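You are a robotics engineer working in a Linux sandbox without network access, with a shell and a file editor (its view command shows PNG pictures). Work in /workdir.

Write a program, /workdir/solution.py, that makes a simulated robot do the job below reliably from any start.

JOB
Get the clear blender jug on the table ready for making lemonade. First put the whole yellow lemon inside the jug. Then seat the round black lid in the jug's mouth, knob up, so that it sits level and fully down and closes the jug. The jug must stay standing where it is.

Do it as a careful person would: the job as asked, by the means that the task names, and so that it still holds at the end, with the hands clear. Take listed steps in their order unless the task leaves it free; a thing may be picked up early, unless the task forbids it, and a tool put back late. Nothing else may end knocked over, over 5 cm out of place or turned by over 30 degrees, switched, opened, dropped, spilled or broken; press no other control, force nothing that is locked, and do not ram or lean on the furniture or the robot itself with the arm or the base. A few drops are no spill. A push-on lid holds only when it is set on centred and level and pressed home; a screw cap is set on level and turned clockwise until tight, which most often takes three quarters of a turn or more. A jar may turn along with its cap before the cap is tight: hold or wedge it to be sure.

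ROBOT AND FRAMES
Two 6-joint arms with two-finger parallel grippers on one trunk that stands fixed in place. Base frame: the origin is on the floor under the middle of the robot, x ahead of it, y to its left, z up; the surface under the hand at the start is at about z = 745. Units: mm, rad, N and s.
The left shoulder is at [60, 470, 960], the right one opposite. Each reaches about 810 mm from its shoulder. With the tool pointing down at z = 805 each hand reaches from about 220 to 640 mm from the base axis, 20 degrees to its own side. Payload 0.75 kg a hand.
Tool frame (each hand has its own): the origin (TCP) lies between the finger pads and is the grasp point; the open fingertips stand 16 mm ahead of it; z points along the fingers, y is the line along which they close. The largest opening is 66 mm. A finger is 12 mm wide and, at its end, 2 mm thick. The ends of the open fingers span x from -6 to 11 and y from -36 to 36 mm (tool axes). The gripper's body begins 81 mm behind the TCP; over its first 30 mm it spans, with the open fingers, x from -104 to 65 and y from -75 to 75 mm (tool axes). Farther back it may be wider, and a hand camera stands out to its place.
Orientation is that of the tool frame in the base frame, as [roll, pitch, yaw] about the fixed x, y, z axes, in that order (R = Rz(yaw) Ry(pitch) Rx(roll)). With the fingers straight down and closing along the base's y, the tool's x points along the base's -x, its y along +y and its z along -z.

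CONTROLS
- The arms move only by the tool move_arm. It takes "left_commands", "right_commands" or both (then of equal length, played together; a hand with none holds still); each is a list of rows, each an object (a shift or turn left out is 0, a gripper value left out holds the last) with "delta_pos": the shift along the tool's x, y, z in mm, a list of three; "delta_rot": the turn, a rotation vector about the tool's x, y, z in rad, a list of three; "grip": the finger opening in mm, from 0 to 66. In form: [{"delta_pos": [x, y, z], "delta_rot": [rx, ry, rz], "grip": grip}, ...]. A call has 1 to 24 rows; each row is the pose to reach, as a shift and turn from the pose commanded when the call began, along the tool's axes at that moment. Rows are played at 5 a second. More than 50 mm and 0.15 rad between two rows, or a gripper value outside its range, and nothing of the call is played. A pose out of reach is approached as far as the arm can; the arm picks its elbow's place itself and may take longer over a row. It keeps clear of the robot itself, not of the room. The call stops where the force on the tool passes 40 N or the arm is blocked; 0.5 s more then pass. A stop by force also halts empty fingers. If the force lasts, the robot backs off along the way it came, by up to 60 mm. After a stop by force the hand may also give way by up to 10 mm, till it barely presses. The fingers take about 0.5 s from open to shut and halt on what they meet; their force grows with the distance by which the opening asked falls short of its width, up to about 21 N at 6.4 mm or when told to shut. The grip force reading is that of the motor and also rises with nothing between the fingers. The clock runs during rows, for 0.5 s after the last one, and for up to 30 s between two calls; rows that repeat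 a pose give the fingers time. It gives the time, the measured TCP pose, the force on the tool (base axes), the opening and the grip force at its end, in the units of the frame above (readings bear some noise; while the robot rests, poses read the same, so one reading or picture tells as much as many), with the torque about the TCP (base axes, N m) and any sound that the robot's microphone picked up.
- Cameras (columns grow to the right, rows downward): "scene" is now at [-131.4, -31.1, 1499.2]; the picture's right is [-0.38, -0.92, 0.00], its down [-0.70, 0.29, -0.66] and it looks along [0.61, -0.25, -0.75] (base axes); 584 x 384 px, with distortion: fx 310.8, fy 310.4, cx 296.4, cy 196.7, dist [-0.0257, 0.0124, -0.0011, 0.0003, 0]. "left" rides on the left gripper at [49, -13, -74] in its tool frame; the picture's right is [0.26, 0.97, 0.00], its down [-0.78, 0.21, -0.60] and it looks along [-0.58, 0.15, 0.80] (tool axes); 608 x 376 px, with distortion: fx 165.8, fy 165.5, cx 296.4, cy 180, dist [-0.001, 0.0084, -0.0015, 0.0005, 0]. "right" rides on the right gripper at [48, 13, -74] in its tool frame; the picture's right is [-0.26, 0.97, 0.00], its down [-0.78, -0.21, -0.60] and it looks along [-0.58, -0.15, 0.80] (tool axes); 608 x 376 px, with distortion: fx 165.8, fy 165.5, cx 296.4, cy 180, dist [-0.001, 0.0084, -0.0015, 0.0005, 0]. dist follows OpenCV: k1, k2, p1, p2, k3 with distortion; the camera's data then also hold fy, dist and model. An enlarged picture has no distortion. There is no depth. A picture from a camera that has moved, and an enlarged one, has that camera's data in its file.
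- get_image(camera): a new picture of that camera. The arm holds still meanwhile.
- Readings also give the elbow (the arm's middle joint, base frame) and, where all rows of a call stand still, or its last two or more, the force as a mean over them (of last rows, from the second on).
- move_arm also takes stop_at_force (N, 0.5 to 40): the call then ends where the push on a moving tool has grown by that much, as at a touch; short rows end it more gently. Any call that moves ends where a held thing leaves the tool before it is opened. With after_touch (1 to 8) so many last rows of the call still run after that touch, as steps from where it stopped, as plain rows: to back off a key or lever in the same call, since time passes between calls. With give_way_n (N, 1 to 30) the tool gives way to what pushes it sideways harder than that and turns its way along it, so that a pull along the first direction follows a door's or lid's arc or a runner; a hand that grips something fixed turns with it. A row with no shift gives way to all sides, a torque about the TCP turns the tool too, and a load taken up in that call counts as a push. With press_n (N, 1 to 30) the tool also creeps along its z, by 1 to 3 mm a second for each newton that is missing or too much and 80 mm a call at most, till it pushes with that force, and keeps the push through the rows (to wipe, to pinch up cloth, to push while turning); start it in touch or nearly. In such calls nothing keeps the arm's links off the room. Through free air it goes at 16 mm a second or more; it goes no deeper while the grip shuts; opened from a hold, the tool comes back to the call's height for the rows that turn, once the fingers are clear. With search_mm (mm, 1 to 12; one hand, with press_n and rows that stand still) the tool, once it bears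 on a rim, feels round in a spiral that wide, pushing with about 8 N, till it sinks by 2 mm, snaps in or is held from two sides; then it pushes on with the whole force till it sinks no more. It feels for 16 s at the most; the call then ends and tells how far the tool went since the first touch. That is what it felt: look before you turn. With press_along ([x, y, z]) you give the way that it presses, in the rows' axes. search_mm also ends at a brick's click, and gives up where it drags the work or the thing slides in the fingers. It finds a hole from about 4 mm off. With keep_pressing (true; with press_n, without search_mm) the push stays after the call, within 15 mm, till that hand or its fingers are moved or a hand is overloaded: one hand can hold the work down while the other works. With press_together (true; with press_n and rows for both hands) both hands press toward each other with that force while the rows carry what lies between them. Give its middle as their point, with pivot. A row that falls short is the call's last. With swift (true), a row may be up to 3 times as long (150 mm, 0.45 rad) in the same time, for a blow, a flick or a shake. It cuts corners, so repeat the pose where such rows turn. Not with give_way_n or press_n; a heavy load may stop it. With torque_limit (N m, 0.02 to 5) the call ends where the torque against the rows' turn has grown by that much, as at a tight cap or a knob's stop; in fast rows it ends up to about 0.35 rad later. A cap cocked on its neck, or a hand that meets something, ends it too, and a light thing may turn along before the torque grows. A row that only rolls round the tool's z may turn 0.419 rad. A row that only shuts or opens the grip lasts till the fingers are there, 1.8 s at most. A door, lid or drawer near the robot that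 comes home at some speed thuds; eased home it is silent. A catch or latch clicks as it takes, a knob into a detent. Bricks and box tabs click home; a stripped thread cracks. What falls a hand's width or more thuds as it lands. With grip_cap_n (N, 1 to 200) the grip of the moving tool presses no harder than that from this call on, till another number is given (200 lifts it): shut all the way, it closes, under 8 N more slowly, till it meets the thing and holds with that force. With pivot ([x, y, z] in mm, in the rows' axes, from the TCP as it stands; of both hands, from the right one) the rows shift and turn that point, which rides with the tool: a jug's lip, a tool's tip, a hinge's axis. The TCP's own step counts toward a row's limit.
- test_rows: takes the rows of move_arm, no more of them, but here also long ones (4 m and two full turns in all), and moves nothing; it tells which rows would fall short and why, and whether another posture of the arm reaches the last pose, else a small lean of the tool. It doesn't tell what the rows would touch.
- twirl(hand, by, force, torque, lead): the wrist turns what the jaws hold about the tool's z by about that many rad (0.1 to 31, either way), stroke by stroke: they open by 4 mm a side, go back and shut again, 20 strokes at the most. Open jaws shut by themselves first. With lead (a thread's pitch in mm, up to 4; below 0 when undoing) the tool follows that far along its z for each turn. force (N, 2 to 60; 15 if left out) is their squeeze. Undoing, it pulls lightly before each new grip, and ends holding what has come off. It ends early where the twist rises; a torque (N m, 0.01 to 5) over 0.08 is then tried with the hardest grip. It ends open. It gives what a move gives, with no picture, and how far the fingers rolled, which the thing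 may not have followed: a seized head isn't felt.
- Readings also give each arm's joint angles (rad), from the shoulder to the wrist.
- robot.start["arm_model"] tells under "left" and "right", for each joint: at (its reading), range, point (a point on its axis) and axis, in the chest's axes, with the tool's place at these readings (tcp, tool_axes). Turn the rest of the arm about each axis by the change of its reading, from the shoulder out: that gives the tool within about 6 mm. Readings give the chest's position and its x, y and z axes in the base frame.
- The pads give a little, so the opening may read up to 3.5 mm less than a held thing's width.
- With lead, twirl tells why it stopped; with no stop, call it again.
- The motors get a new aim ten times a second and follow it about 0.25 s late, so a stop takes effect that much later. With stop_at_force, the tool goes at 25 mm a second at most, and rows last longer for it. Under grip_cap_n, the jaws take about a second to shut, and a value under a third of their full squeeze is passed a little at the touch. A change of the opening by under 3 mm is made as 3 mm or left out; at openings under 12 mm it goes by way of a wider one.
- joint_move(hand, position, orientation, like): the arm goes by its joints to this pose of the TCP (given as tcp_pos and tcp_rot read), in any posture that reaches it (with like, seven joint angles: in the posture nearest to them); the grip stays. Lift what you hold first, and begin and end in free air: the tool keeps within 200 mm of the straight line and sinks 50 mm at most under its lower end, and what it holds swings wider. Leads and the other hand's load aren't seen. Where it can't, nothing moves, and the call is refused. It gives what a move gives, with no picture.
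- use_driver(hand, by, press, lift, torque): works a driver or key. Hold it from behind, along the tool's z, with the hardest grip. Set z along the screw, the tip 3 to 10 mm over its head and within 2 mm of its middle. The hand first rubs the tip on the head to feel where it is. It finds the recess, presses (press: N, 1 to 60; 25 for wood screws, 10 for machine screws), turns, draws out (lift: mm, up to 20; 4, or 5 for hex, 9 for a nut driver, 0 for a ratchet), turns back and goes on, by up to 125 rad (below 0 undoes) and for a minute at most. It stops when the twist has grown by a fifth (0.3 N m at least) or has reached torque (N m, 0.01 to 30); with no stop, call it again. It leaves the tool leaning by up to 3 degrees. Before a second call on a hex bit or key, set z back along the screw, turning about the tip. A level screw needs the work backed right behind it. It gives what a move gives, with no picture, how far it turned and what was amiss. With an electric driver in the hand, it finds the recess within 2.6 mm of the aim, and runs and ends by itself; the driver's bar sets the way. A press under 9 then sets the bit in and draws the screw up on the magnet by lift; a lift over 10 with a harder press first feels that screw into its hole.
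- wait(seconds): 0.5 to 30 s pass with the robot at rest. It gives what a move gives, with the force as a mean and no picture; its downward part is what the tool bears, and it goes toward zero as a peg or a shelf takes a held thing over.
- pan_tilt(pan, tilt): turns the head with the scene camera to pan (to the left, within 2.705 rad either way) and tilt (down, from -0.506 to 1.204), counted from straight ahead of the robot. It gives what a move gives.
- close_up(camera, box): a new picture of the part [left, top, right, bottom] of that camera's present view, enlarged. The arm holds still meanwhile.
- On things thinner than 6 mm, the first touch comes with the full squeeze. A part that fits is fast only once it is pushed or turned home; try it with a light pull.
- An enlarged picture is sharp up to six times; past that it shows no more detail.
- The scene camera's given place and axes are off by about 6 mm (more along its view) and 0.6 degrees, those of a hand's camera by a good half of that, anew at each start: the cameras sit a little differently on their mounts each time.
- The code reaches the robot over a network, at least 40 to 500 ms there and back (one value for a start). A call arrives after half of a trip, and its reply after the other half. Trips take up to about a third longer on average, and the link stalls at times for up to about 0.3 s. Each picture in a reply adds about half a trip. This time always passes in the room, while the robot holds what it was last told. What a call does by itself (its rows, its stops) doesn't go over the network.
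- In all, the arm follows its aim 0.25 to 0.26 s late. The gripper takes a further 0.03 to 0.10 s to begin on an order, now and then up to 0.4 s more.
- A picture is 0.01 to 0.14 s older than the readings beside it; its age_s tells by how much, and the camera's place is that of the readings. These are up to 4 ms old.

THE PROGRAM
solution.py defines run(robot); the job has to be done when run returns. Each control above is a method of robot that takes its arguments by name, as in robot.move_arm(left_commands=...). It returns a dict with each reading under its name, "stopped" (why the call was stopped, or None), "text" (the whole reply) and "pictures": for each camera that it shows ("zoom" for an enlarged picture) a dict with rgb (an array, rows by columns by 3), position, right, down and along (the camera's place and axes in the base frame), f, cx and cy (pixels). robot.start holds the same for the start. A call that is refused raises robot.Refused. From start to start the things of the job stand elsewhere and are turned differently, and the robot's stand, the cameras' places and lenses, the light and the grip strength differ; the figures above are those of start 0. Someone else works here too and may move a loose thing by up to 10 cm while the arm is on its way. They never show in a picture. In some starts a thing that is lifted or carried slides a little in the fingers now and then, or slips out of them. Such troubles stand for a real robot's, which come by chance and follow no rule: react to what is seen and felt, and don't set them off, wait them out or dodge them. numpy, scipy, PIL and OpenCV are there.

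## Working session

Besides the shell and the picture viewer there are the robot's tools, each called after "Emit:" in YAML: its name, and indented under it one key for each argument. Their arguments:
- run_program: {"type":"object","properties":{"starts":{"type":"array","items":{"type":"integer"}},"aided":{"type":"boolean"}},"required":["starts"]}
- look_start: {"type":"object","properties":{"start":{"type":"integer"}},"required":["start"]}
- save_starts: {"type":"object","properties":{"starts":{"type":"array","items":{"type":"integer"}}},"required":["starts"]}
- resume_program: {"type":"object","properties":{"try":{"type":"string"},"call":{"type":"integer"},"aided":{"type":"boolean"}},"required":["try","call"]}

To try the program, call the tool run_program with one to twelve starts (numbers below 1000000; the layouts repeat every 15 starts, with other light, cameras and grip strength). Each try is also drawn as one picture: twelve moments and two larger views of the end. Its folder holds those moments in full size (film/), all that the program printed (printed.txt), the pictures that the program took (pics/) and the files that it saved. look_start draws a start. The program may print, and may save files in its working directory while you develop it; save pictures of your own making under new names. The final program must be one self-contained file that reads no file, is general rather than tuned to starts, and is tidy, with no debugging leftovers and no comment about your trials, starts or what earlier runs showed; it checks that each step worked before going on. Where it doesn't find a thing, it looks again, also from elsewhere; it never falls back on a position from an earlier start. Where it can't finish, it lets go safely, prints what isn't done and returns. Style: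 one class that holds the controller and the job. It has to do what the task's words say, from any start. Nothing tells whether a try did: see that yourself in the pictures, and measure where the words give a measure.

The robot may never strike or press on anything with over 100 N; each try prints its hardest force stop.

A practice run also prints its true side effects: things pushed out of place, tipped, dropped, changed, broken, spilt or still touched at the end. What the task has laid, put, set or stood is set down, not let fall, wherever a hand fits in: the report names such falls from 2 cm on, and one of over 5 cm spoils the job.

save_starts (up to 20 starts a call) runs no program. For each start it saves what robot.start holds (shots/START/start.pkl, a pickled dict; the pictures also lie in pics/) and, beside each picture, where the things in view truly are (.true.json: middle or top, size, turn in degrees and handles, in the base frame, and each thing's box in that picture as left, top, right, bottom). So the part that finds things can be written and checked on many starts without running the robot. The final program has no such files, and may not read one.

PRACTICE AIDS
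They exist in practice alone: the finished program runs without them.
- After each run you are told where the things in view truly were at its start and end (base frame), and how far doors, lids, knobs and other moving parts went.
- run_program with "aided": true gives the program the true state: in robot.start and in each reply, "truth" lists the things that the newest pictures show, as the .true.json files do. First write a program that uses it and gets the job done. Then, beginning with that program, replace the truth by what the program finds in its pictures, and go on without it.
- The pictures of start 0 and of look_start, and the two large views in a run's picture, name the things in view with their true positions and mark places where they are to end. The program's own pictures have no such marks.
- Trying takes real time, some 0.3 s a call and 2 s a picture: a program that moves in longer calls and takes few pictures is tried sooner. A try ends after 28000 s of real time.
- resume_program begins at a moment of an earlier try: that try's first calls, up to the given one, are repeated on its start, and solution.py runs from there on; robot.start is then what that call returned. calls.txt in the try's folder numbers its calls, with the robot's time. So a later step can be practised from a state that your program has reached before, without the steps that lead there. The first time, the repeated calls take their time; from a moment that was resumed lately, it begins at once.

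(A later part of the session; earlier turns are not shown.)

Emit:
run_program:
  starts: [2]
  aided: true

```text
start 2: the program ran to its end; ended at 191 s after 180 calls; force stops 0; side effects: none; picture: runs/007_start2/film.png
truly, at the start (base frame, mm): lemon middle [484.0, 148.0, 773.0], turned 91.0 degrees; blender jug middle [331.0, -71.0, 848.0], turned -148.0 degrees; blender lid middle [584.0, -157.0, 764.0], turned -89.0 degrees
truly, at the end (base frame, mm): lemon middle [339.0, -78.0, 803.0], turned 132.0 degrees; blender jug middle [331.0, -71.0, 848.0], turned -148.0 degrees; blender lid middle [354.0, -55.0, 957.0], turned -61.0 degrees
truly, parts that move: label maker print key slides from 0 (shut) to 2 (open) mm: -0 at the start, -0 to -0 on the way, -0 at the end; label maker l key slides from 0 (shut) to 2 (open) mm: -0 at the start, -0 to -0 on the way, -0 at the end; label maker p key slides from 0 (shut) to 2 (open) mm: -0 at the start, -0 to -0 on the way, -0 at the end; label maker m key slides from 0 (shut) to 2 (open) mm: -0 at the start, -0 to -0 on the way, -0 at the end; label maker k key slides from 0 (shut) to 2 (open) mm: -0 at the start, -0 to -0 on the way, -0 at the end; label maker o key slides from 0 (shut) to 2 (open) mm: -0 at the start, -0 to -0 on the way, -0 at the end; label maker n key slides from 0 (shut) to 2 (open) mm: -0 at the start, -0 to -0 on the way, -0 at the end; label maker i key slides from 0 (shut) to 2 (open) mm: -0 at the start, -0 to -0 on the way, -0 at the end
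jug [0. 0. 0.] 0 tcp [ 349.4  -63.5 1003.8] F [-8.3, -12.8, -8.4] 50.9
  lid rel [-6.5 -0.  41. ] tilt 1 [956.0, 999.0] jug [0. 0. 0.] 0 tcp [ 346.1  -60.9 1006.9] F [8.6, 12.8, -0.1] 50.9
  lid rel [-7.5 -0.  41. ] tilt 2 [955.0, 999.0] jug [0. 0. 0.] 0 tcp [ 344.9  -61.6 1006.6] F [-1.2, -1.8, -7.3] 50.9
[151] measure_lid (scene) -> ([354.1 -51.5 983.2] [ 0.008 -0.009  1.   ]) match 0.96 TRUE [345.0, -57.0, 978.0] y-63.0 t1
[152] measure_jug (scene) -> ([366.5 -51.4 950.4] [ 0.012 -0.004  1.   ] 3.67) match 0.60 0.52 TRUE [331.0, -71.0, 848.0] y-148.0 t0
DOWN [-7, 0]
  lid rel [-6.5  4.  28. ] tilt 5 [937.0, 993.0] jug [-1.  1.  0.] 1 tcp [346.5 -57.6 992.8] F [3.8, 3.4, 13.2] 51.1
[156] measure_lid (scene) -> ([355.  -46.9 970.9] [ 0.058 -0.051  0.997]) match 0.96 TRUE [346.0, -53.0, 965.0] y-63.0 t5
[157] measure_jug (scene) -> ([364.4 -51.9 949.9] [-0.001 -0.008  1.   ] 3.67) match 0.60 0.58 TRUE [330.0, -70.0, 848.0] y-148.0 t1
  lid rel [-7.5 -0.  39. ] tilt 5 [948.0, 1003.0] jug [0. 0. 0.] 0 tcp [ 345.4  -61.5 1003.6] F [-8.5, -13.4, -8.2] 51.1
  lid rel [-0.5 -1.  41. ] tilt 5 [950.0, 1005.0] jug [0. 0. 0.] 0 tcp [ 352.2  -61.4 1005.3] F [-7.6, -10.8, -4.3] 51.1
  lid rel [-0.5 -0.  40. ] tilt 5 [949.0, 1004.0] jug [0. 0. 0.] 0 tcp [ 352.5  -61.1 1004.8] F [-11.1, -14.3, -5.4] 51.1
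[166] measure_lid (scene) -> ([361.1 -50.8 982.4] [ 0.053 -0.041  0.998]) match 0.97 TRUE [352.0, -57.0, 977.0] y-62.0 t5
[167] measure_jug (scene) -> ([366.6 -51.  950.2] [ 0.012 -0.003  1.   ] 3.67) match 0.60 0.52 TRUE [331.0, -71.0, 848.0] y-148.0 t0
DOWN [0, 0]
  lid rel [ 1.5  2.  23. ] tilt 2 [936.0, 983.0] jug [1. 0. 0.] 0 tcp [354.6 -58.9 987. ] F [3.2, 4.8, 11.9] 51.1
[171] measure_lid (scene) -> ([363.7 -48.5 965.8] [ 0.016 -0.026  1.   ]) match 0.97 TRUE [355.0, -54.0, 960.0] y-62.0 t2
[172] measure_jug (scene) -> ([366.8 -51.  949.6] [ 0.01  -0.003  1.   ] 3.67) match 0.58 0.56 TRUE [332.0, -71.0, 848.0] y-148.0 t0
  lid rel [ 0.5  2.  21. ] tilt 0 [938.0, 977.0] jug [0. 0. 0.] 0 tcp [354.6 -58.7 986.7] F [4.6, 5.1, 3.8] 66.0
[175] withdraw (right) -> True op 66.0 at [ 350.   -65.7 1027.3]
  lid rel [ 0.5  2.  21. ] tilt 0 [938.0, 977.0] jug [0. 0. 0.] 0 tcp [ 330.  -451.1 1142.6] F [-8.2, 1.1, -10.4] 66.0
[179] measure_lid (scene) -> ([362.5 -49.3 963.2] [-0.02  -0.007  1.   ]) match 0.96 TRUE [354.0, -55.0, 957.0] y-61.0 t0
[180] measure_jug (scene) -> ([365.3 -50.3 946.6] [-0.008 -0.001  1.   ] 3.72) match 0.62 0.51 TRUE [331.0, -71.0, 848.0] y-148.0 t0
```

```bash
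cd /workdir; wc -l src/job.py devjob.py dev.py; cat src/job.py
```

```text
  790 src/job.py
   55 devjob.py
  109 dev.py
  954 total
"""Put the lemon into the blender jug, then seat the lid in the jug's mouth.

The head camera finds the things. The hand cameras guide each grasp, since the arms' readings are
some degrees off. Everything is measured by fitting outlines of the things to edges in the pictures.
Lengths are in mm, angles in rad; a pose is a pair (position, rotation matrix).
"""
import cv2
import numpy as np
from scipy.spatial.transform import Rotation

HANDS = ("left", "right")
UP = np.array([0.0, 0.0, 1.0])
TABLE = 745.0
TRAVEL_HEIGHT = TABLE + 285.0
REACH = 592.0
OPEN = 66.0
STAND_EDGE, STAND_TOP = 195.0, 835.0
HEAD_VIEWS = ((-0.05, 0.9), (0.45, 0.95), (-0.55, 0.95))
TOOL_ON_FOREARM = np.array([[0.0, 0.0, 1.0], [0.0, 1.0, 0.0], [-1.0, 0.0, 0.0]])
PLACES = np.stack(np.meshgrid(np.arange(72, 960, 4.0), np.arange(-748, 750, 4.0), indexing="ij"), axis=-1)

# Bodies of revolution, as rows of (radius, height over the thing's origin).
# The origins: the lemon's middle, the level of the lid's upper edge, the middle of the jug's mouth.
LEMON_RADIUS = 28.6
LEMON_SHAPE = np.array([(LEMON_RADIUS * (1 - abs(t) ** 2.15) ** (1 / 2.15), 35.5 * t)
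                        for t in np.sin(np.linspace(-1.57, 1.57, 33))])
LID_LEVEL, LID_SEAT, KNOB_FOOT, KNOB_TOP = 21.6, 8.4, 6.0, 17.4
LID_DISC = np.array([(72.5, -LID_SEAT), (72.5, -1.5), (72.0, -0.5), (71.0, 0.0)])
LID_PLUG = np.array([(61.5, -LID_LEVEL), (61.5, -LID_SEAT)])
JUG_HEIGHT, JUG_RADIUS = 205.0, 69.5
JUG_RIM = np.array([(JUG_RADIUS, 0.0)])
JUG_COLLAR = np.array([(48.5, -JUG_HEIGHT), (50.0, -169.0)])
JUG_STEEL = np.array([(29.6, -173.0)])
JUG_HANDLE = np.array([(78, -25), (95, -27), (110, -40), (110, -65), (110, -90), (106, -113), (90, -123), (74, -123)], float)

# The right hand's open fingertips as its camera sees them (the left are mirrored), in the tool frame.
FINGERTIPS = np.array([[(13.0, -46.0, -7.7), (7.9, -34.4, 16.3), (-1.7, -34.0, 16.3), (-7.3, -34.8, -7.7)],
                       [(8.2, 55.0, -1.7), (8.6, 34.1, 16.3), (-2.2, 34.0, 16.3), (-18.6, 38.6, -13.7)]])
PAD = np.array([3.0, 0.0, 0.0])
# Spheres (x, y, z, radius) that enclose the open hand, in the tool frame.
HAND_SPHERES = np.array(
    [(3, side * y, z, radius) for side in (-1, 1) for y, z, radius in
     ((34, 12, 6), (37, -2, 8), (39, -18, 12), (43, -42, 16), (46, -66, 22), (50, -102, 31), (25, -102, 31))]
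    + [(53, 13, -82, 16), (53, -13, -82, 16), (-78, 0, -112, 34), (-45, 0, -130, 26),
       (0, 0, -105, 33), (0, 0, -145, 40), (0, 0, -200, 42)], float)


def unit(vector):
    return vector / np.linalg.norm(vector, axis=-1, keepdims=True)


def turn(vector):
    return Rotation.from_rotvec(vector).as_matrix()


def rotvec(matrix):
    return Rotation.from_matrix(matrix).as_rotvec()


def level(angle):
    return np.array([np.cos(angle), np.sin(angle), 0.0])


def leaning(heading, tilt, spin=0.0):
    """The tool pointing down, with its tip swung out by tilt toward heading."""
    return Rotation.from_euler("ZYZ", [heading, -tilt, spin]).as_matrix() @ np.diag([-1.0, 1.0, -1.0])


def in_reach(point):
    return 170 < point[0] < 860 and abs(point[1]) < 650


def project(pic, points):
    local = (np.asarray(points) - pic["position"]) @ np.array([pic["right"], pic["down"], pic["along"]]).T
    depth = np.maximum(local[..., 2], 1.0)
    x, y = local[..., 0] / depth, local[..., 1] / depth
    if "dist" in pic:
        k1, k2, p1, p2, k3 = pic["dist"]
        r2 = np.minimum(x * x + y * y, 5.0)
        gain = 1 + r2 * (k1 + r2 * (k2 + r2 * k3))
        x, y = (x * gain + 2 * p1 * x * y + p2 * (r2 + 2 * x * x),
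                y * gain + p1 * (r2 + 2 * y * y) + 2 * p2 * x * y)
    return np.stack([pic["cx"] + pic["f"] * x, pic["cy"] + pic.get("fy", pic["f"]) * y], axis=-1)


def at_height(pic, pixel, height):
    point = np.array([[(pixel[0] - pic["cx"]) / pic["f"], (pixel[1] - pic["cy"]) / pic.get("fy", pic["f"])]])
    if "dist" in pic:
        point = cv2.undistortPoints(point[None], np.eye(3), np.asarray(pic["dist"], float))[0]
    ray = pic["along"] + point[0, 0] * pic["right"] + point[0, 1] * pic["down"]
    return pic["position"] + ray * (height - pic["position"][2]) / min(ray[2], -1e-3)


def sample(image, pixels):
    return cv2.remap(image, pixels.astype(np.float32), None, cv2.INTER_LINEAR, borderValue=(np.nan,) * 4)


def brightness(pic):
    return np.log(pic["rgb"].astype(np.float32).mean(axis=2) + 25)


def blueness(pic):
    """Brightness in which a lemon counts as dark."""
    rgb = pic["rgb"].astype(np.float32)
    return np.log(np.minimum(rgb.mean(axis=2), 1.6 * rgb[..., 2]) + 25)


def yellowness(pic):
    red, green, blue = pic["rgb"].astype(np.float32).transpose(2, 0, 1)
    return (np.minimum(red, 1.25 * green) - blue) / (red + 40)


def yellow_mask(pic, least=0.42):
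    red, green, blue = cv2.GaussianBlur(pic["rgb"], (0, 0), 0.8).astype(np.float32).transpose(2, 0, 1)
    return (green - blue > least * (red + 20)) & (green > 0.6 * red) & (green < 1.08 * red)


def outline(pic, shape, centre, axis, count):
    """Points on the silhouette of a convex body of revolution, and their outward normals in the picture."""
    first = unit(np.cross(axis, np.eye(3)[np.argmin(np.abs(axis))]))
    angles = np.linspace(0, 2 * np.pi, 120, endpoint=False)
    spokes = np.outer(np.cos(angles), first) + np.outer(np.sin(angles), np.cross(axis, first))
    points = np.concatenate([centre + height * axis + radius * spokes for radius, height in shape])
    pixels = project(pic, points)
    hull = cv2.convexHull(pixels.astype(np.float32), returnPoints=False)[:, 0]
    hull = np.r_[hull, hull[0]]
    run = np.r_[0, np.cumsum(np.linalg.norm(np.diff(pixels[hull], axis=0), axis=1))]
    marks = (np.arange(count) + 0.5) * run[-1] / count
    points = np.stack([np.interp(marks, run, points[hull, i]) for i in range(3)], axis=1)
    pixels = project(pic, points)
    tangents = unit(np.roll(pixels, -1, axis=0) - np.roll(pixels, 1, axis=0) + 1e-9)
    return points, tangents[:, ::-1] * [1, -1]


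def within(pic, border, points):
    polygon = project(pic, border).astype(np.float32)
    return np.array([cv2.pointPolygonTest(polygon, (float(u), float(v)), False) > 0 for u, v in project(pic, points)])


def edge_set(points, normals, sign, floor):
    """Rows of point, normal, the sign of the picture's step along the normal (0: either) and its least size."""
    return np.c_[points, normals, np.full(len(points), sign), np.full(len(points), floor)]


def lemon_edges(pic, centre, axis):
    return edge_set(*outline(pic, LEMON_SHAPE, centre, axis, 90), -1, 0.05)


def lid_edges(pic, centre, axis):
    disc = edge_set(*outline(pic, LID_DISC, centre, axis, 160), 1, 0.07)
    plug = edge_set(*outline(pic, LID_PLUG, centre, axis, 120), 1, 0.07)
    return np.r_[disc[~within(pic, plug[:, :3], disc[:, :3])], plug[~within(pic, disc[:, :3], plug[:, :3])]]


def foot_edges(pic, centre, axis):
    return np.r_[edge_set(*outline(pic, JUG_COLLAR, centre, axis, 80), 1, 0.06),
                 edge_set(*outline(pic, JUG_STEEL, centre, axis, 30), -1, 0.1)]


def rim_edges(pic, centre, axis):
    return edge_set(*outline(pic, JUG_RIM, centre, axis, 140), 0, 0.015)


def jug_edges(pic, centre, axis):
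    return np.r_[foot_edges(pic, centre, axis), rim_edges(pic, centre, axis)]


def visible(pic, edges):
    """The edges that lie inside the picture and behind none of its blocking spheres."""
    pixels = project(pic, edges[:, :3])
    keep = ((pixels > 2) & (pixels < np.array(pic["rgb"].shape[1::-1]) - 3)).all(axis=1)
    blockers = pic.get("blockers")
    if blockers is not None:
        rays, offsets = unit(edges[:, :3] - pic["position"]), blockers[:, :3] - pic["position"]
        ahead = np.clip(rays @ offsets.T, 0, np.linalg.norm(edges[:, :3] - pic["position"], axis=1)[:, None])
        keep &= ((offsets**2).sum(axis=1) - 2 * ahead * (rays @ offsets.T) + ahead**2 > blockers[:, 3] ** 2).all(axis=1)
    return edges[keep]


def edge_slopes(image, pixels, edges, span):
    """The picture's steps along each edge's normal, at offsets of up to span pixels."""
    offsets = np.arange(-span - 1.5, span + 1.6, 0.5)
    normals, signs = edges[:, None, 3:5], edges[:, 5:6]
    line = pixels[:, None] + offsets[:, None] * normals
    profile = np.mean([sample(image, line + aside * normals[..., ::-1] * [1, -1]) for aside in range(-2, 3)], axis=0)
    slope = np.nan_to_num(profile[:, 4:] - profile[:, :-4])
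    return offsets[2:-2], np.where(signs == 0, np.abs(slope), slope * signs)


def nearest_edges(image, pixels, edges, span):
    offsets, slope = edge_slopes(image, pixels, edges, span)
    best = 1 + np.argmax((slope * (1 - 0.5 * (offsets / (span + 1)) ** 2))[:, 1:-1], axis=1)
    before, peak, after = (slope[np.arange(len(best)), best + i] for i in (-1, 0, 1))
    fraction = np.clip(0.25 * (after - before) / np.maximum(2 * peak - before - after, 1e-6), -0.25, 0.25)
    return offsets[best] + fraction, (peak > edges[:, 6]) & (peak >= before) & (peak >= after)


def pixel_shifts(pic, edges):
    """How far each edge moves along its normal for a millimetre's shift along x, y and z."""
    pixels = project(pic, edges[:, :3])
    moved = np.array([project(pic, edges[:, :3] + 0.1 * way) for way in np.eye(3)])
    return pixels, 10 * ((moved - pixels) * edges[:, 3:5]).sum(axis=2).T


def seek(pic, image, model, centre, axis, reach, step):
    """The place within reach, across the line of sight, where most of the model's edges show."""
    ways = np.array([pic["right"], pic["down"]])
    sight = unit(centre - pic["position"])
    ways = unit(ways - np.outer(ways @ sight, sight))
    edges = visible(pic, model(pic, centre, axis))
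    if len(edges) < 12:
        return centre
    marks = np.arange(-reach, reach + 0.1, step)
    shifts = np.stack(np.meshgrid(marks, marks), axis=-1).reshape(-1, 2) @ ways
    smooth = cv2.GaussianBlur(image, (0, 0), 1.0)
    half = max(1.0, 0.6 * step * pic["f"] / ((centre - pic["position"]) @ pic["along"])) * edges[:, 3:5]
    pixels = project(pic, edges[:, :3] + shifts[:, None])
    slope = np.nan_to_num(sample(smooth, pixels + half) - sample(smooth, pixels - half))
    slope = np.where(edges[:, 5] == 0, np.abs(slope), slope * edges[:, 5])
    return centre + shifts[np.clip(slope / edges[:, 6], -1, 3).sum(axis=1).argmax()]


def fit(pic, image, model, centre, axis, spread, spans):
    """Shift and turn a model until its edges lie on the picture's.

    spread tells how far it is likely to be off (three shifts, three turns); spans are the ever smaller
    distances over which edges are sought. Gives the centre, the axis and the share of edges that match.
    """
    total, stiffness = np.zeros(6), np.diag(np.asarray(spread, float) ** -2)
    scale = pic["f"] / max((centre - pic["position"]) @ pic["along"], 30.0)
    for span in spans:
        span = max(2.0, round(span * scale))
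        edges = visible(pic, model(pic, centre, axis))
        if len(edges) < 24:
            return centre, axis, 0.0
        pixels, shifts = pixel_shifts(pic, edges)
        offsets, found = nearest_edges(image, pixels, edges, span)
        jacobian, step = np.c_[shifts, np.cross(edges[:, :3] - centre, shifts)], np.zeros(6)
        for width in np.geomspace(span, max(0.7, span / 5), 6):
            weighted = jacobian.T * found / (2 * width + 2 * (offsets - jacobian @ step) ** 2 / width) ** 2
            step = np.linalg.solve(weighted @ jacobian + stiffness, weighted @ offsets - stiffness @ total)
        total += step
        centre, axis = centre + step[:3], turn(step[3:]) @ axis
    return centre, axis, np.mean(found & (np.abs(offsets - jacobian @ step) < max(1.0, 0.6 * spans[-1] * scale)))


def lemon_guesses(pic):
    """Places on the table that show a yellow blob of a lemon's size, the likeliest first."""
    guesses = []
    for contour in cv2.findContours(yellow_mask(pic).astype(np.uint8), cv2.RETR_EXTERNAL, cv2.CHAIN_APPROX_NONE)[0]:
        hull = cv2.convexHull(contour)
        moments = cv2.moments(hull)
        area = moments["m00"]
        if area < 20:
            continue
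        centre = at_height(pic, (moments["m10"] / area, moments["m01"] / area), TABLE + LEMON_RADIUS)
        if in_reach(centre):
            ball = project(pic, outline(pic, LEMON_SHAPE * [1.08, 0.88], centre, UP, 24)[0])
            size = (area + 0.5 * cv2.arcLength(hull, True)) / max(cv2.contourArea(ball.astype(np.float32)), 1.0)
            if 0.3 < size < 1.8:
                guesses.append((abs(np.log(size)) + 2 * (1 - cv2.contourArea(contour) / area), centre))
    return [centre for _, centre in sorted(guesses, key=lambda guess: guess[0])]


def rings(pic, image, radius, height):
    """For each place on the table, the picture's values on a level ring round that place."""
    plan = sample(image, project(pic, np.dstack([PLACES, np.full(PLACES.shape[:2], height)])))
    return np.array([np.roll(plan, tuple(np.round(radius / 4 * level(angle)[:2]).astype(int)), axis=(0, 1))
                     for angle in np.linspace(0, 2 * np.pi, 20, endpoint=False)])


def best_places(score, height):
    places = []
    while len(places) < 4 and score.max() > 0.18:
        place = PLACES[np.unravel_index(score.argmax(), score.shape)]
        score[np.linalg.norm(PLACES - place, axis=-1) < 60] = 0
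        if in_reach(place):
            places.append(np.r_[place, height])
    return places


def lid_guesses(pic):
    """Places that show a dark disc of the lid's size, the likeliest first."""
    image, height = brightness(pic), TABLE + LID_LEVEL
    around = np.fmax(rings(pic, image, 84, height), rings(pic, image, 90, TABLE))
    disc = np.fmax(rings(pic, image, 63, height), rings(pic, image, 36, height))
    return best_places(np.clip(np.nan_to_num(around - disc), -0.1, 0.45).mean(axis=0), height)


def jug_guesses(pic):
    """Places that show the jug's dark collar round its bright floor, the likeliest first."""
    image, height = brightness(pic), TABLE + 34
    around = np.fmax(rings(pic, image, 59, height), rings(pic, image, 61, TABLE))
    collar, floor = rings(pic, blueness(pic), 41, height), rings(pic, image, 19, height)
    dark = np.clip(np.nan_to_num(around - collar), -0.1, 0.4).mean(axis=0)
    shine = np.clip(np.nan_to_num(floor - collar), -0.1, 0.4).mean(axis=0)
    return best_places(dark + 0.6 * np.minimum(shine, dark), TABLE + JUG_HEIGHT)


class LemonadeJob:
    def __init__(self, robot):
        self.robot = robot
        self.state = robot.start
        self.shoulder, self.links = {}, {}
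        for hand in HANDS:
            model = robot.start["arm_model"][hand]
            chain = np.array([model["point"][i] for i in (1, 3, 5)] + [model["tcp"]])
            self.shoulder[hand] = chain[0] + robot.start["chest position"]
            self.links[hand] = np.linalg.norm(np.diff(chain, axis=0), axis=1)
        self.command = {hand: self.pose(hand) for hand in HANDS}
        self.joint_bias = {hand: np.zeros(6) for hand in HANDS}
< truncated lines 317-512 >
...                       + 0.4 * max(0, self.span(hand, pos, rot) - 565)
                                    + 2 * abs(self.joints_for(hand, pos, rot)[5]))
                            plans.append((cost, hand, rot))
        if not plans:
            raise RuntimeError("no hand can take the lemon where it lies")
        return min(plans, key=lambda plan: plan[0])[1:]

    def plan_lid(self, centre):
        plans = []
        for hand in HANDS:
            for tilt in np.radians(np.arange(5, 56, 2.5)):
                if not self.reachable(hand, self.mouth + 80 * UP, leaning(self.heading(hand, self.mouth), tilt)):
                    continue
                for aside in np.radians(np.arange(-90, 91, 10)):
                    pos, rot = self.lid_grasp(centre, leaning(self.heading(hand, centre) + aside, tilt))
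                    gap = self.approach_gap(hand, pos, rot)
                    if gap > 5:
                        cost = 57 * tilt + 6 * abs(aside) + 1.5 * max(0, 35 - gap) + 0.4 * max(0, self.span(hand, pos, rot) - 565)
                        plans.append((cost, hand, rot))
        if not plans:
            raise RuntimeError("no hand can take the lid where it lies")
        return min(plans, key=lambda plan: plan[0])[1:]

    # Seeing

    def corrected(self, camera, pic):
        """The picture with its camera's true mount, or with the arms as what may hide things in it."""
        if camera == "scene":
            arms = np.concatenate([self.spheres(hand, *self.pose(hand)) for hand in HANDS])
            return dict(pic, camera=camera, blockers=arms + np.r_[self.head_error, 4.0])
        pos, rot = self.pose(camera)
        fingers = HAND_SPHERES[np.abs(HAND_SPHERES[:, 1]) > 30]
        inward = np.outer(np.sign(fingers[:, 1]), [0, (OPEN - self.opening(camera)) / 2, 0])
        return dict(pic, camera=camera, position=pic["position"] - rot @ self.mount_error[camera][0],
                    blockers=np.c_[pos + (fingers[:, :3] - inward) @ rot.T, fingers[:, 3] + 2])

    def picture(self, camera):
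        return self.corrected(camera, self.robot.get_image(camera=camera)["pictures"][camera])

    def enlarge(self, pic, centre, radius):
        """A new picture of a ball round centre, from the camera that took pic."""
        height, width = pic["rgb"].shape[:2]
        ball = np.array([(radius * np.cos(t), radius * np.sin(t)) for t in np.linspace(-1.5, 1.5, 11)])
        border = project(pic, outline(pic, ball, centre, UP, 24)[0])
        low, high = np.maximum(border.min(axis=0), 0), np.minimum(border.max(axis=0), [width, height])
        half = np.clip(((high - low) / [width, height]).max(), 1 / 6, 1.0) * np.array([width, height]) / 2
        middle = np.clip((low + high) / 2, half, [width, height] - half)
        reply = self.robot.close_up(camera=pic["camera"], box=np.r_[middle - half, middle + half].tolist())
        return self.corrected(pic["camera"], reply["pictures"]["zoom"])

    def calibrate(self, hand, pic):
        """Find how the hand's camera sits on its mount, from where the open fingertips show."""
        if self.mount_error[hand][1] > 0.9 or self.opening(hand) < OPEN - 1:
            return pic
        pos, rot = self.pose(hand)
        mirror = 1 if hand == "right" else -1

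        def fingertip_edges(view, centre, _):
            sets = []
            for side, corners in zip((mirror, -mirror), FINGERTIPS * [1, mirror, 1]):
                for start, end in zip(corners, corners[1:]):
                    points = centre + np.linspace(start, end, 12)[2:-2] @ rot.T
                    normal = side * unit(np.diff(project(view, points[[0, -1]]), axis=0))[:, ::-1] * [1, -1]
                    sets.append(edge_set(points, np.repeat(normal, 8, axis=0), 1, 0.08))
            return np.concatenate(sets)

        zoom = dict(self.enlarge(pic, pos + 8 * rot[:, 2], 40), blockers=None)
        image = brightness(zoom)
        guess = seek(zoom, image, fingertip_edges, pos, UP, 10, 1.0)
        seen, _, match = fit(zoom, image, fingertip_edges, guess, UP, [4, 4, 4, 1e-4, 1e-4, 1e-4], (5, 3, 2, 1.5))
        if match > max(0.6, self.mount_error[hand][1]):
            self.mount_error[hand] = (self.mount_error[hand][0] + rot.T @ (seen - pos), match)
            return dict(pic, position=pic["position"] - (seen - pos))
        return pic

    def views(self):
        """Pictures of the table: from the head, and then, for what it didn't show, from the hands."""
        for hand in HANDS:
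            self.park(hand)
        for view in HEAD_VIEWS:
            if view != self.head_view:
                self.state, self.head_view = self.robot.pan_tilt(pan=view[0], tilt=view[1]), view
            yield self.picture("scene")
        for hand in HANDS[::-1]:
            for angle in (0.35, 0.95):
                heading = angle if hand == "right" else -angle
                self.move(hand, (self.shoulder[hand] + 400 * level(heading) + 160 * UP, leaning(heading, 0.2)))
                yield self.picture(hand)
            self.park(hand)

    def find(self, name, guesses, measure):
        for pic in self.views():
            for guess in guesses(pic):
                found = measure(pic, guess)
                if found is not None:
                    return found
        raise RuntimeError(f"the {name} is not to be seen")

    def measure_lemon(self, pic, centre, axis=None):
        zoom = self.enlarge(pic, centre, 55)
        image = yellowness(zoom)
        spread = [20, 20, 0.5, 0.01, 0.01, 0.6] if pic["camera"] == "scene" else [15, 15, 15, 0.06, 0.06, 0.6]
        fits = [fit(zoom, image, lemon_edges, seek(zoom, image, lemon_edges, centre, way, 16, 2.0), way, spread, (10, 7, 4, 3, 2.5))
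                for way in ([level(angle) for angle in np.arange(4) * np.pi / 4] if axis is None else [axis])]
        centre, axis, match = max(fits, key=lambda result: result[2])
        core = project(zoom, np.linspace(centre, outline(zoom, LEMON_SHAPE * 0.8, centre, axis, 16)[0], 4))
        yellow = np.nan_to_num(sample(yellow_mask(zoom).astype(np.float32), core)).mean()
        return (centre, axis) if match > 0.55 and yellow > 0.5 else None

    def measure_lid(self, pic, centre, axis=UP, reach=14.0, spread=(15, 15, 12, 0.07, 0.07, 0.07)):
        zoom = self.enlarge(pic, centre, 76 + reach)
        image = brightness(zoom)
        centre = seek(zoom, image, lid_edges, centre, axis, reach, reach / 8)
        centre, axis, match = fit(zoom, image, lid_edges, centre, axis, spread, (6, 4, 2.5, 1.5, 1.5))
        return (centre, axis) if match > 0.6 else None

    def measure_jug(self, pic, mouth):
        """The middle of the jug's mouth, its axis and its handle's heading, as seen from the side."""
        zoom = self.enlarge(pic, mouth - 100 * UP, 135)
        image, give = blueness(zoom), 0.012 if pic["camera"] == "scene" else 0.07
        mouth = seek(zoom, image, foot_edges, mouth, UP, 12, 1.5)
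        mouth, _, foot_match = fit(zoom, image, foot_edges, mouth, UP, [15, 15, 10, 1e-4, 1e-4, 1e-4], (5, 3, 2))
        mouth, axis, match = fit(zoom, image, jug_edges, mouth, UP, [10, 10, 10, give, give, give], (5, 3.5, 2.5, 2, 1.5))
        if foot_match < 0.35 or match < 0.45:
            return None
        angles = np.radians(np.arange(0, 360, 3))
        bars = np.array([mouth + np.outer(JUG_HANDLE[:, 0], level(a)) + np.outer(JUG_HANDLE[:, 1], axis) for a in angles])
        beside = [np.nan_to_num(sample(image, project(zoom, bars + 16 * way * zoom["right"])), nan=9.0) for way in (-1, 1)]
        shade = np.nan_to_num(sample(image, project(zoom, bars)), nan=9.0)
        darkness = np.clip(np.maximum(*beside) - shade, -0.2, 0.5).mean(axis=1) - 0.5 * np.minimum(shade, 6).mean(axis=1)
        return mouth, axis, angles[darkness.argmax()]

    def find_jug(self):
        known = [] if self.mouth is None else [self.mouth]
        self.mouth, self.jug_axis, self.handle = self.find("jug", lambda pic: known + jug_guesses(pic), self.measure_jug)

    def lemon_in_jug(self, pic):
        middle = self.mouth - 145 * self.jug_axis
        marks = np.arange(-44, 45, 4.0)
        across = np.stack(np.meshgrid(marks, marks), axis=-1) @ np.array([pic["right"], pic["down"]])
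        shown = np.nan_to_num(sample(yellow_mask(pic, 0.3).astype(np.float32), project(pic, middle + across)))
        return 16 * shown[np.linalg.norm(across, axis=-1) < 45].sum() > 700

    # Grasping by sight

    @staticmethod
    def triangulate(sightings):
        """Where the tool's reading meets a thing, and the turn from the tool's read axes to its true ones.

        Each sighting is the tool's position, the thing's as the hand camera put it, and its upright axis or None.
        """
        rows, values = [np.c_[np.zeros((3, 3)), np.eye(3) / 0.06]], [np.zeros(3)]
        for pos, centre, upright in sightings:
            error = 0.4 + 0.015 * np.linalg.norm(centre - pos)
            rows.append(np.c_[np.eye(3), np.cross(np.eye(3), centre - pos)] / error)
            values.append(centre / error)
            if upright is not None:
                rows.append(np.c_[np.zeros((3, 3)), np.cross(np.eye(3), upright)] / 0.025)
                values.append((upright - UP) / 0.025)
        solution = np.linalg.lstsq(np.concatenate(rows), np.concatenate(values), rcond=None)[0]
        return solution[:3], turn(solution[3:])

    def home_in(self, hand, centre, axis, grasp, guesses, measure, upright):
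        """Come down on a thing stage by stage, looking at each. False, with the hand up again, if it has gone."""
        planned, sightings, skew = centre, [], np.eye(3)
        centre = centre - self.head_error
        self.grip(hand, OPEN)
        for stage in (0, 1, 2, 3, 4, 5, 5):
            pos, rot = self.approach(hand, *grasp(centre, axis))[stage]
            goal = self.drawn_in(hand, pos, skew.T @ rot, REACH + 8)
            if stage == 0:
                arrived = self.move(hand, self.above(hand, *self.pose(hand)), goal)
            else:
                arrived = self.move(hand, goal, step=18.0) if stage < 3 else self.reach_pose(hand, goal, 2.0)
            pos = self.pose(hand)[0]
            pic = self.calibrate(hand, self.picture(hand))
            expected = pos + skew.T @ (centre - pos)
            if not sightings:
                expected = min(guesses(pic), key=lambda guess: np.linalg.norm(guess - expected), default=expected)
            seen = measure(pic, expected, skew.T @ axis) if arrived else None
            if seen is None and stage == 0 and arrived:
                continue
            if seen is None or np.linalg.norm(seen[0] - pos - skew.T @ (centre - pos)) > (16 if sightings else 55):
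                break
            sightings.append((pos, seen[0], seen[1] if upright else None))
            centre, skew = self.triangulate(sightings)
            axis = UP if upright else unit(skew @ seen[1] * [1, 1, 0])
            miss = rot.T @ (grasp(centre, axis)[0] - pos)
            if stage == 5 and np.linalg.norm(miss) < 3:
                break
        else:
            stage = 5
        if seen is not None and stage == 5 and np.linalg.norm(miss) < 7:
            if np.linalg.norm(planned - centre) < 30:
                self.head_error = planned - centre
            return True
        self.withdraw(hand, 70 if stage > 2 else 0)
        return False

    def withdraw(self, hand, distance=70):
        """Back out along the fingers, then rise to the height of travel."""
        pos, rot = self.pose(hand)
        back = self.drawn_in(hand, pos - distance * rot[:, 2], rot)
        return self.move(hand, back, self.above(hand, *back), step=20.0)

    def holds(self, hand):
        return 35 < self.opening(hand) < OPEN - 3

    def close_on(self, hand):
        self.picked_at[hand] = self.pose(hand)
        self.grip(hand, 0.0)
        return self.holds(hand)

    def let_go(self, hand):
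        """Set what the hand still holds back where it came from, and clear the hand."""
        if self.holds(hand) and hand in self.picked_at:
            way = self.approach(hand, *self.picked_at[hand])
            if self.move(hand, self.above(hand, *self.pose(hand)), way[0], way[2]):
                self.move(hand, way[-1], step=8.0)
        self.picked_at.pop(hand, None)
        self.grip(hand, OPEN)
        self.withdraw(hand, 70 if self.pose(hand)[0][2] < TABLE + 80 else 0)

    # The lemon

    def pick_lemon(self):
        centre, axis = self.find("lemon", lemon_guesses, self.measure_lemon)
        hand, rot = self.plan_lemon(centre, axis)
        if not self.home_in(hand, centre, axis, lambda c, a: self.lemon_grasp(c, a, rot[:, 2], rot[:, 1]),
                            lemon_guesses, self.measure_lemon, upright=False):
            return None
        if self.close_on(hand) and self.withdraw(hand) and self.holds(hand):
            return hand
        self.let_go(hand)
        return None

    def mouth_below(self, hand, mouth):
        """Where the tool's reading meets the middle of the jug's mouth, by the hand camera above it."""
        pos, rot = self.pose(hand)
        pic = self.enlarge(self.picture(hand), mouth, 95)
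        lemon = [np.r_[pos + along * rot[:, 0], 33.0] for along in (-10, 3, 16)]
        pic["blockers"] = np.r_[pic["blockers"], lemon]
        image = brightness(pic)
        mouth = seek(pic, image, rim_edges, mouth, UP, 24, 1.5)
        mouth, _, match = fit(pic, image, rim_edges, mouth, UP, [8, 8, 8, 0.04, 0.04, 0.04], (6, 4, 2.5, 2))
        return mouth if match > 0.5 else None

    def lower_lemon(self, hand):
        _, rot, depth = self.plan_release(hand)
        mouth = self.mouth - self.head_error
        for height in (62, 42):
            if not self.move(hand, (mouth + height * UP - rot @ PAD, rot)) or not self.holds(hand):
                return False
            mouth = self.mouth_below(hand, mouth)
            if mouth is None:
                return False
        for height in (25, -depth):
            if not self.reach_pose(hand, (mouth + height * UP - rot @ PAD, rot), 3.0):
                return False
        self.grip(hand, OPEN)
        return True

    def put_lemon_in(self):
        for _ in range(7):
            self.find_jug()
            if self.lemon_in_jug(self.picture("scene")):
                return
            hand = self.pick_lemon()
            if hand is not None:
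                self.lower_lemon(hand)
                self.let_go(hand)
        raise RuntimeError("the lemon could not be brought into the jug")

    # The lid

    def pick_lid(self):
        centre, _ = self.find("lid", lid_guesses, self.measure_lid)
        hand, rot = self.plan_lid(centre)
        if not self.home_in(hand, centre, UP, lambda c, _: self.lid_grasp(c, rot), lid_guesses, self.measure_lid, upright=True):
            return None
        if self.close_on(hand) and self.withdraw(hand) and self.holds(hand):
            return hand
        self.let_go(hand)
        return None
```

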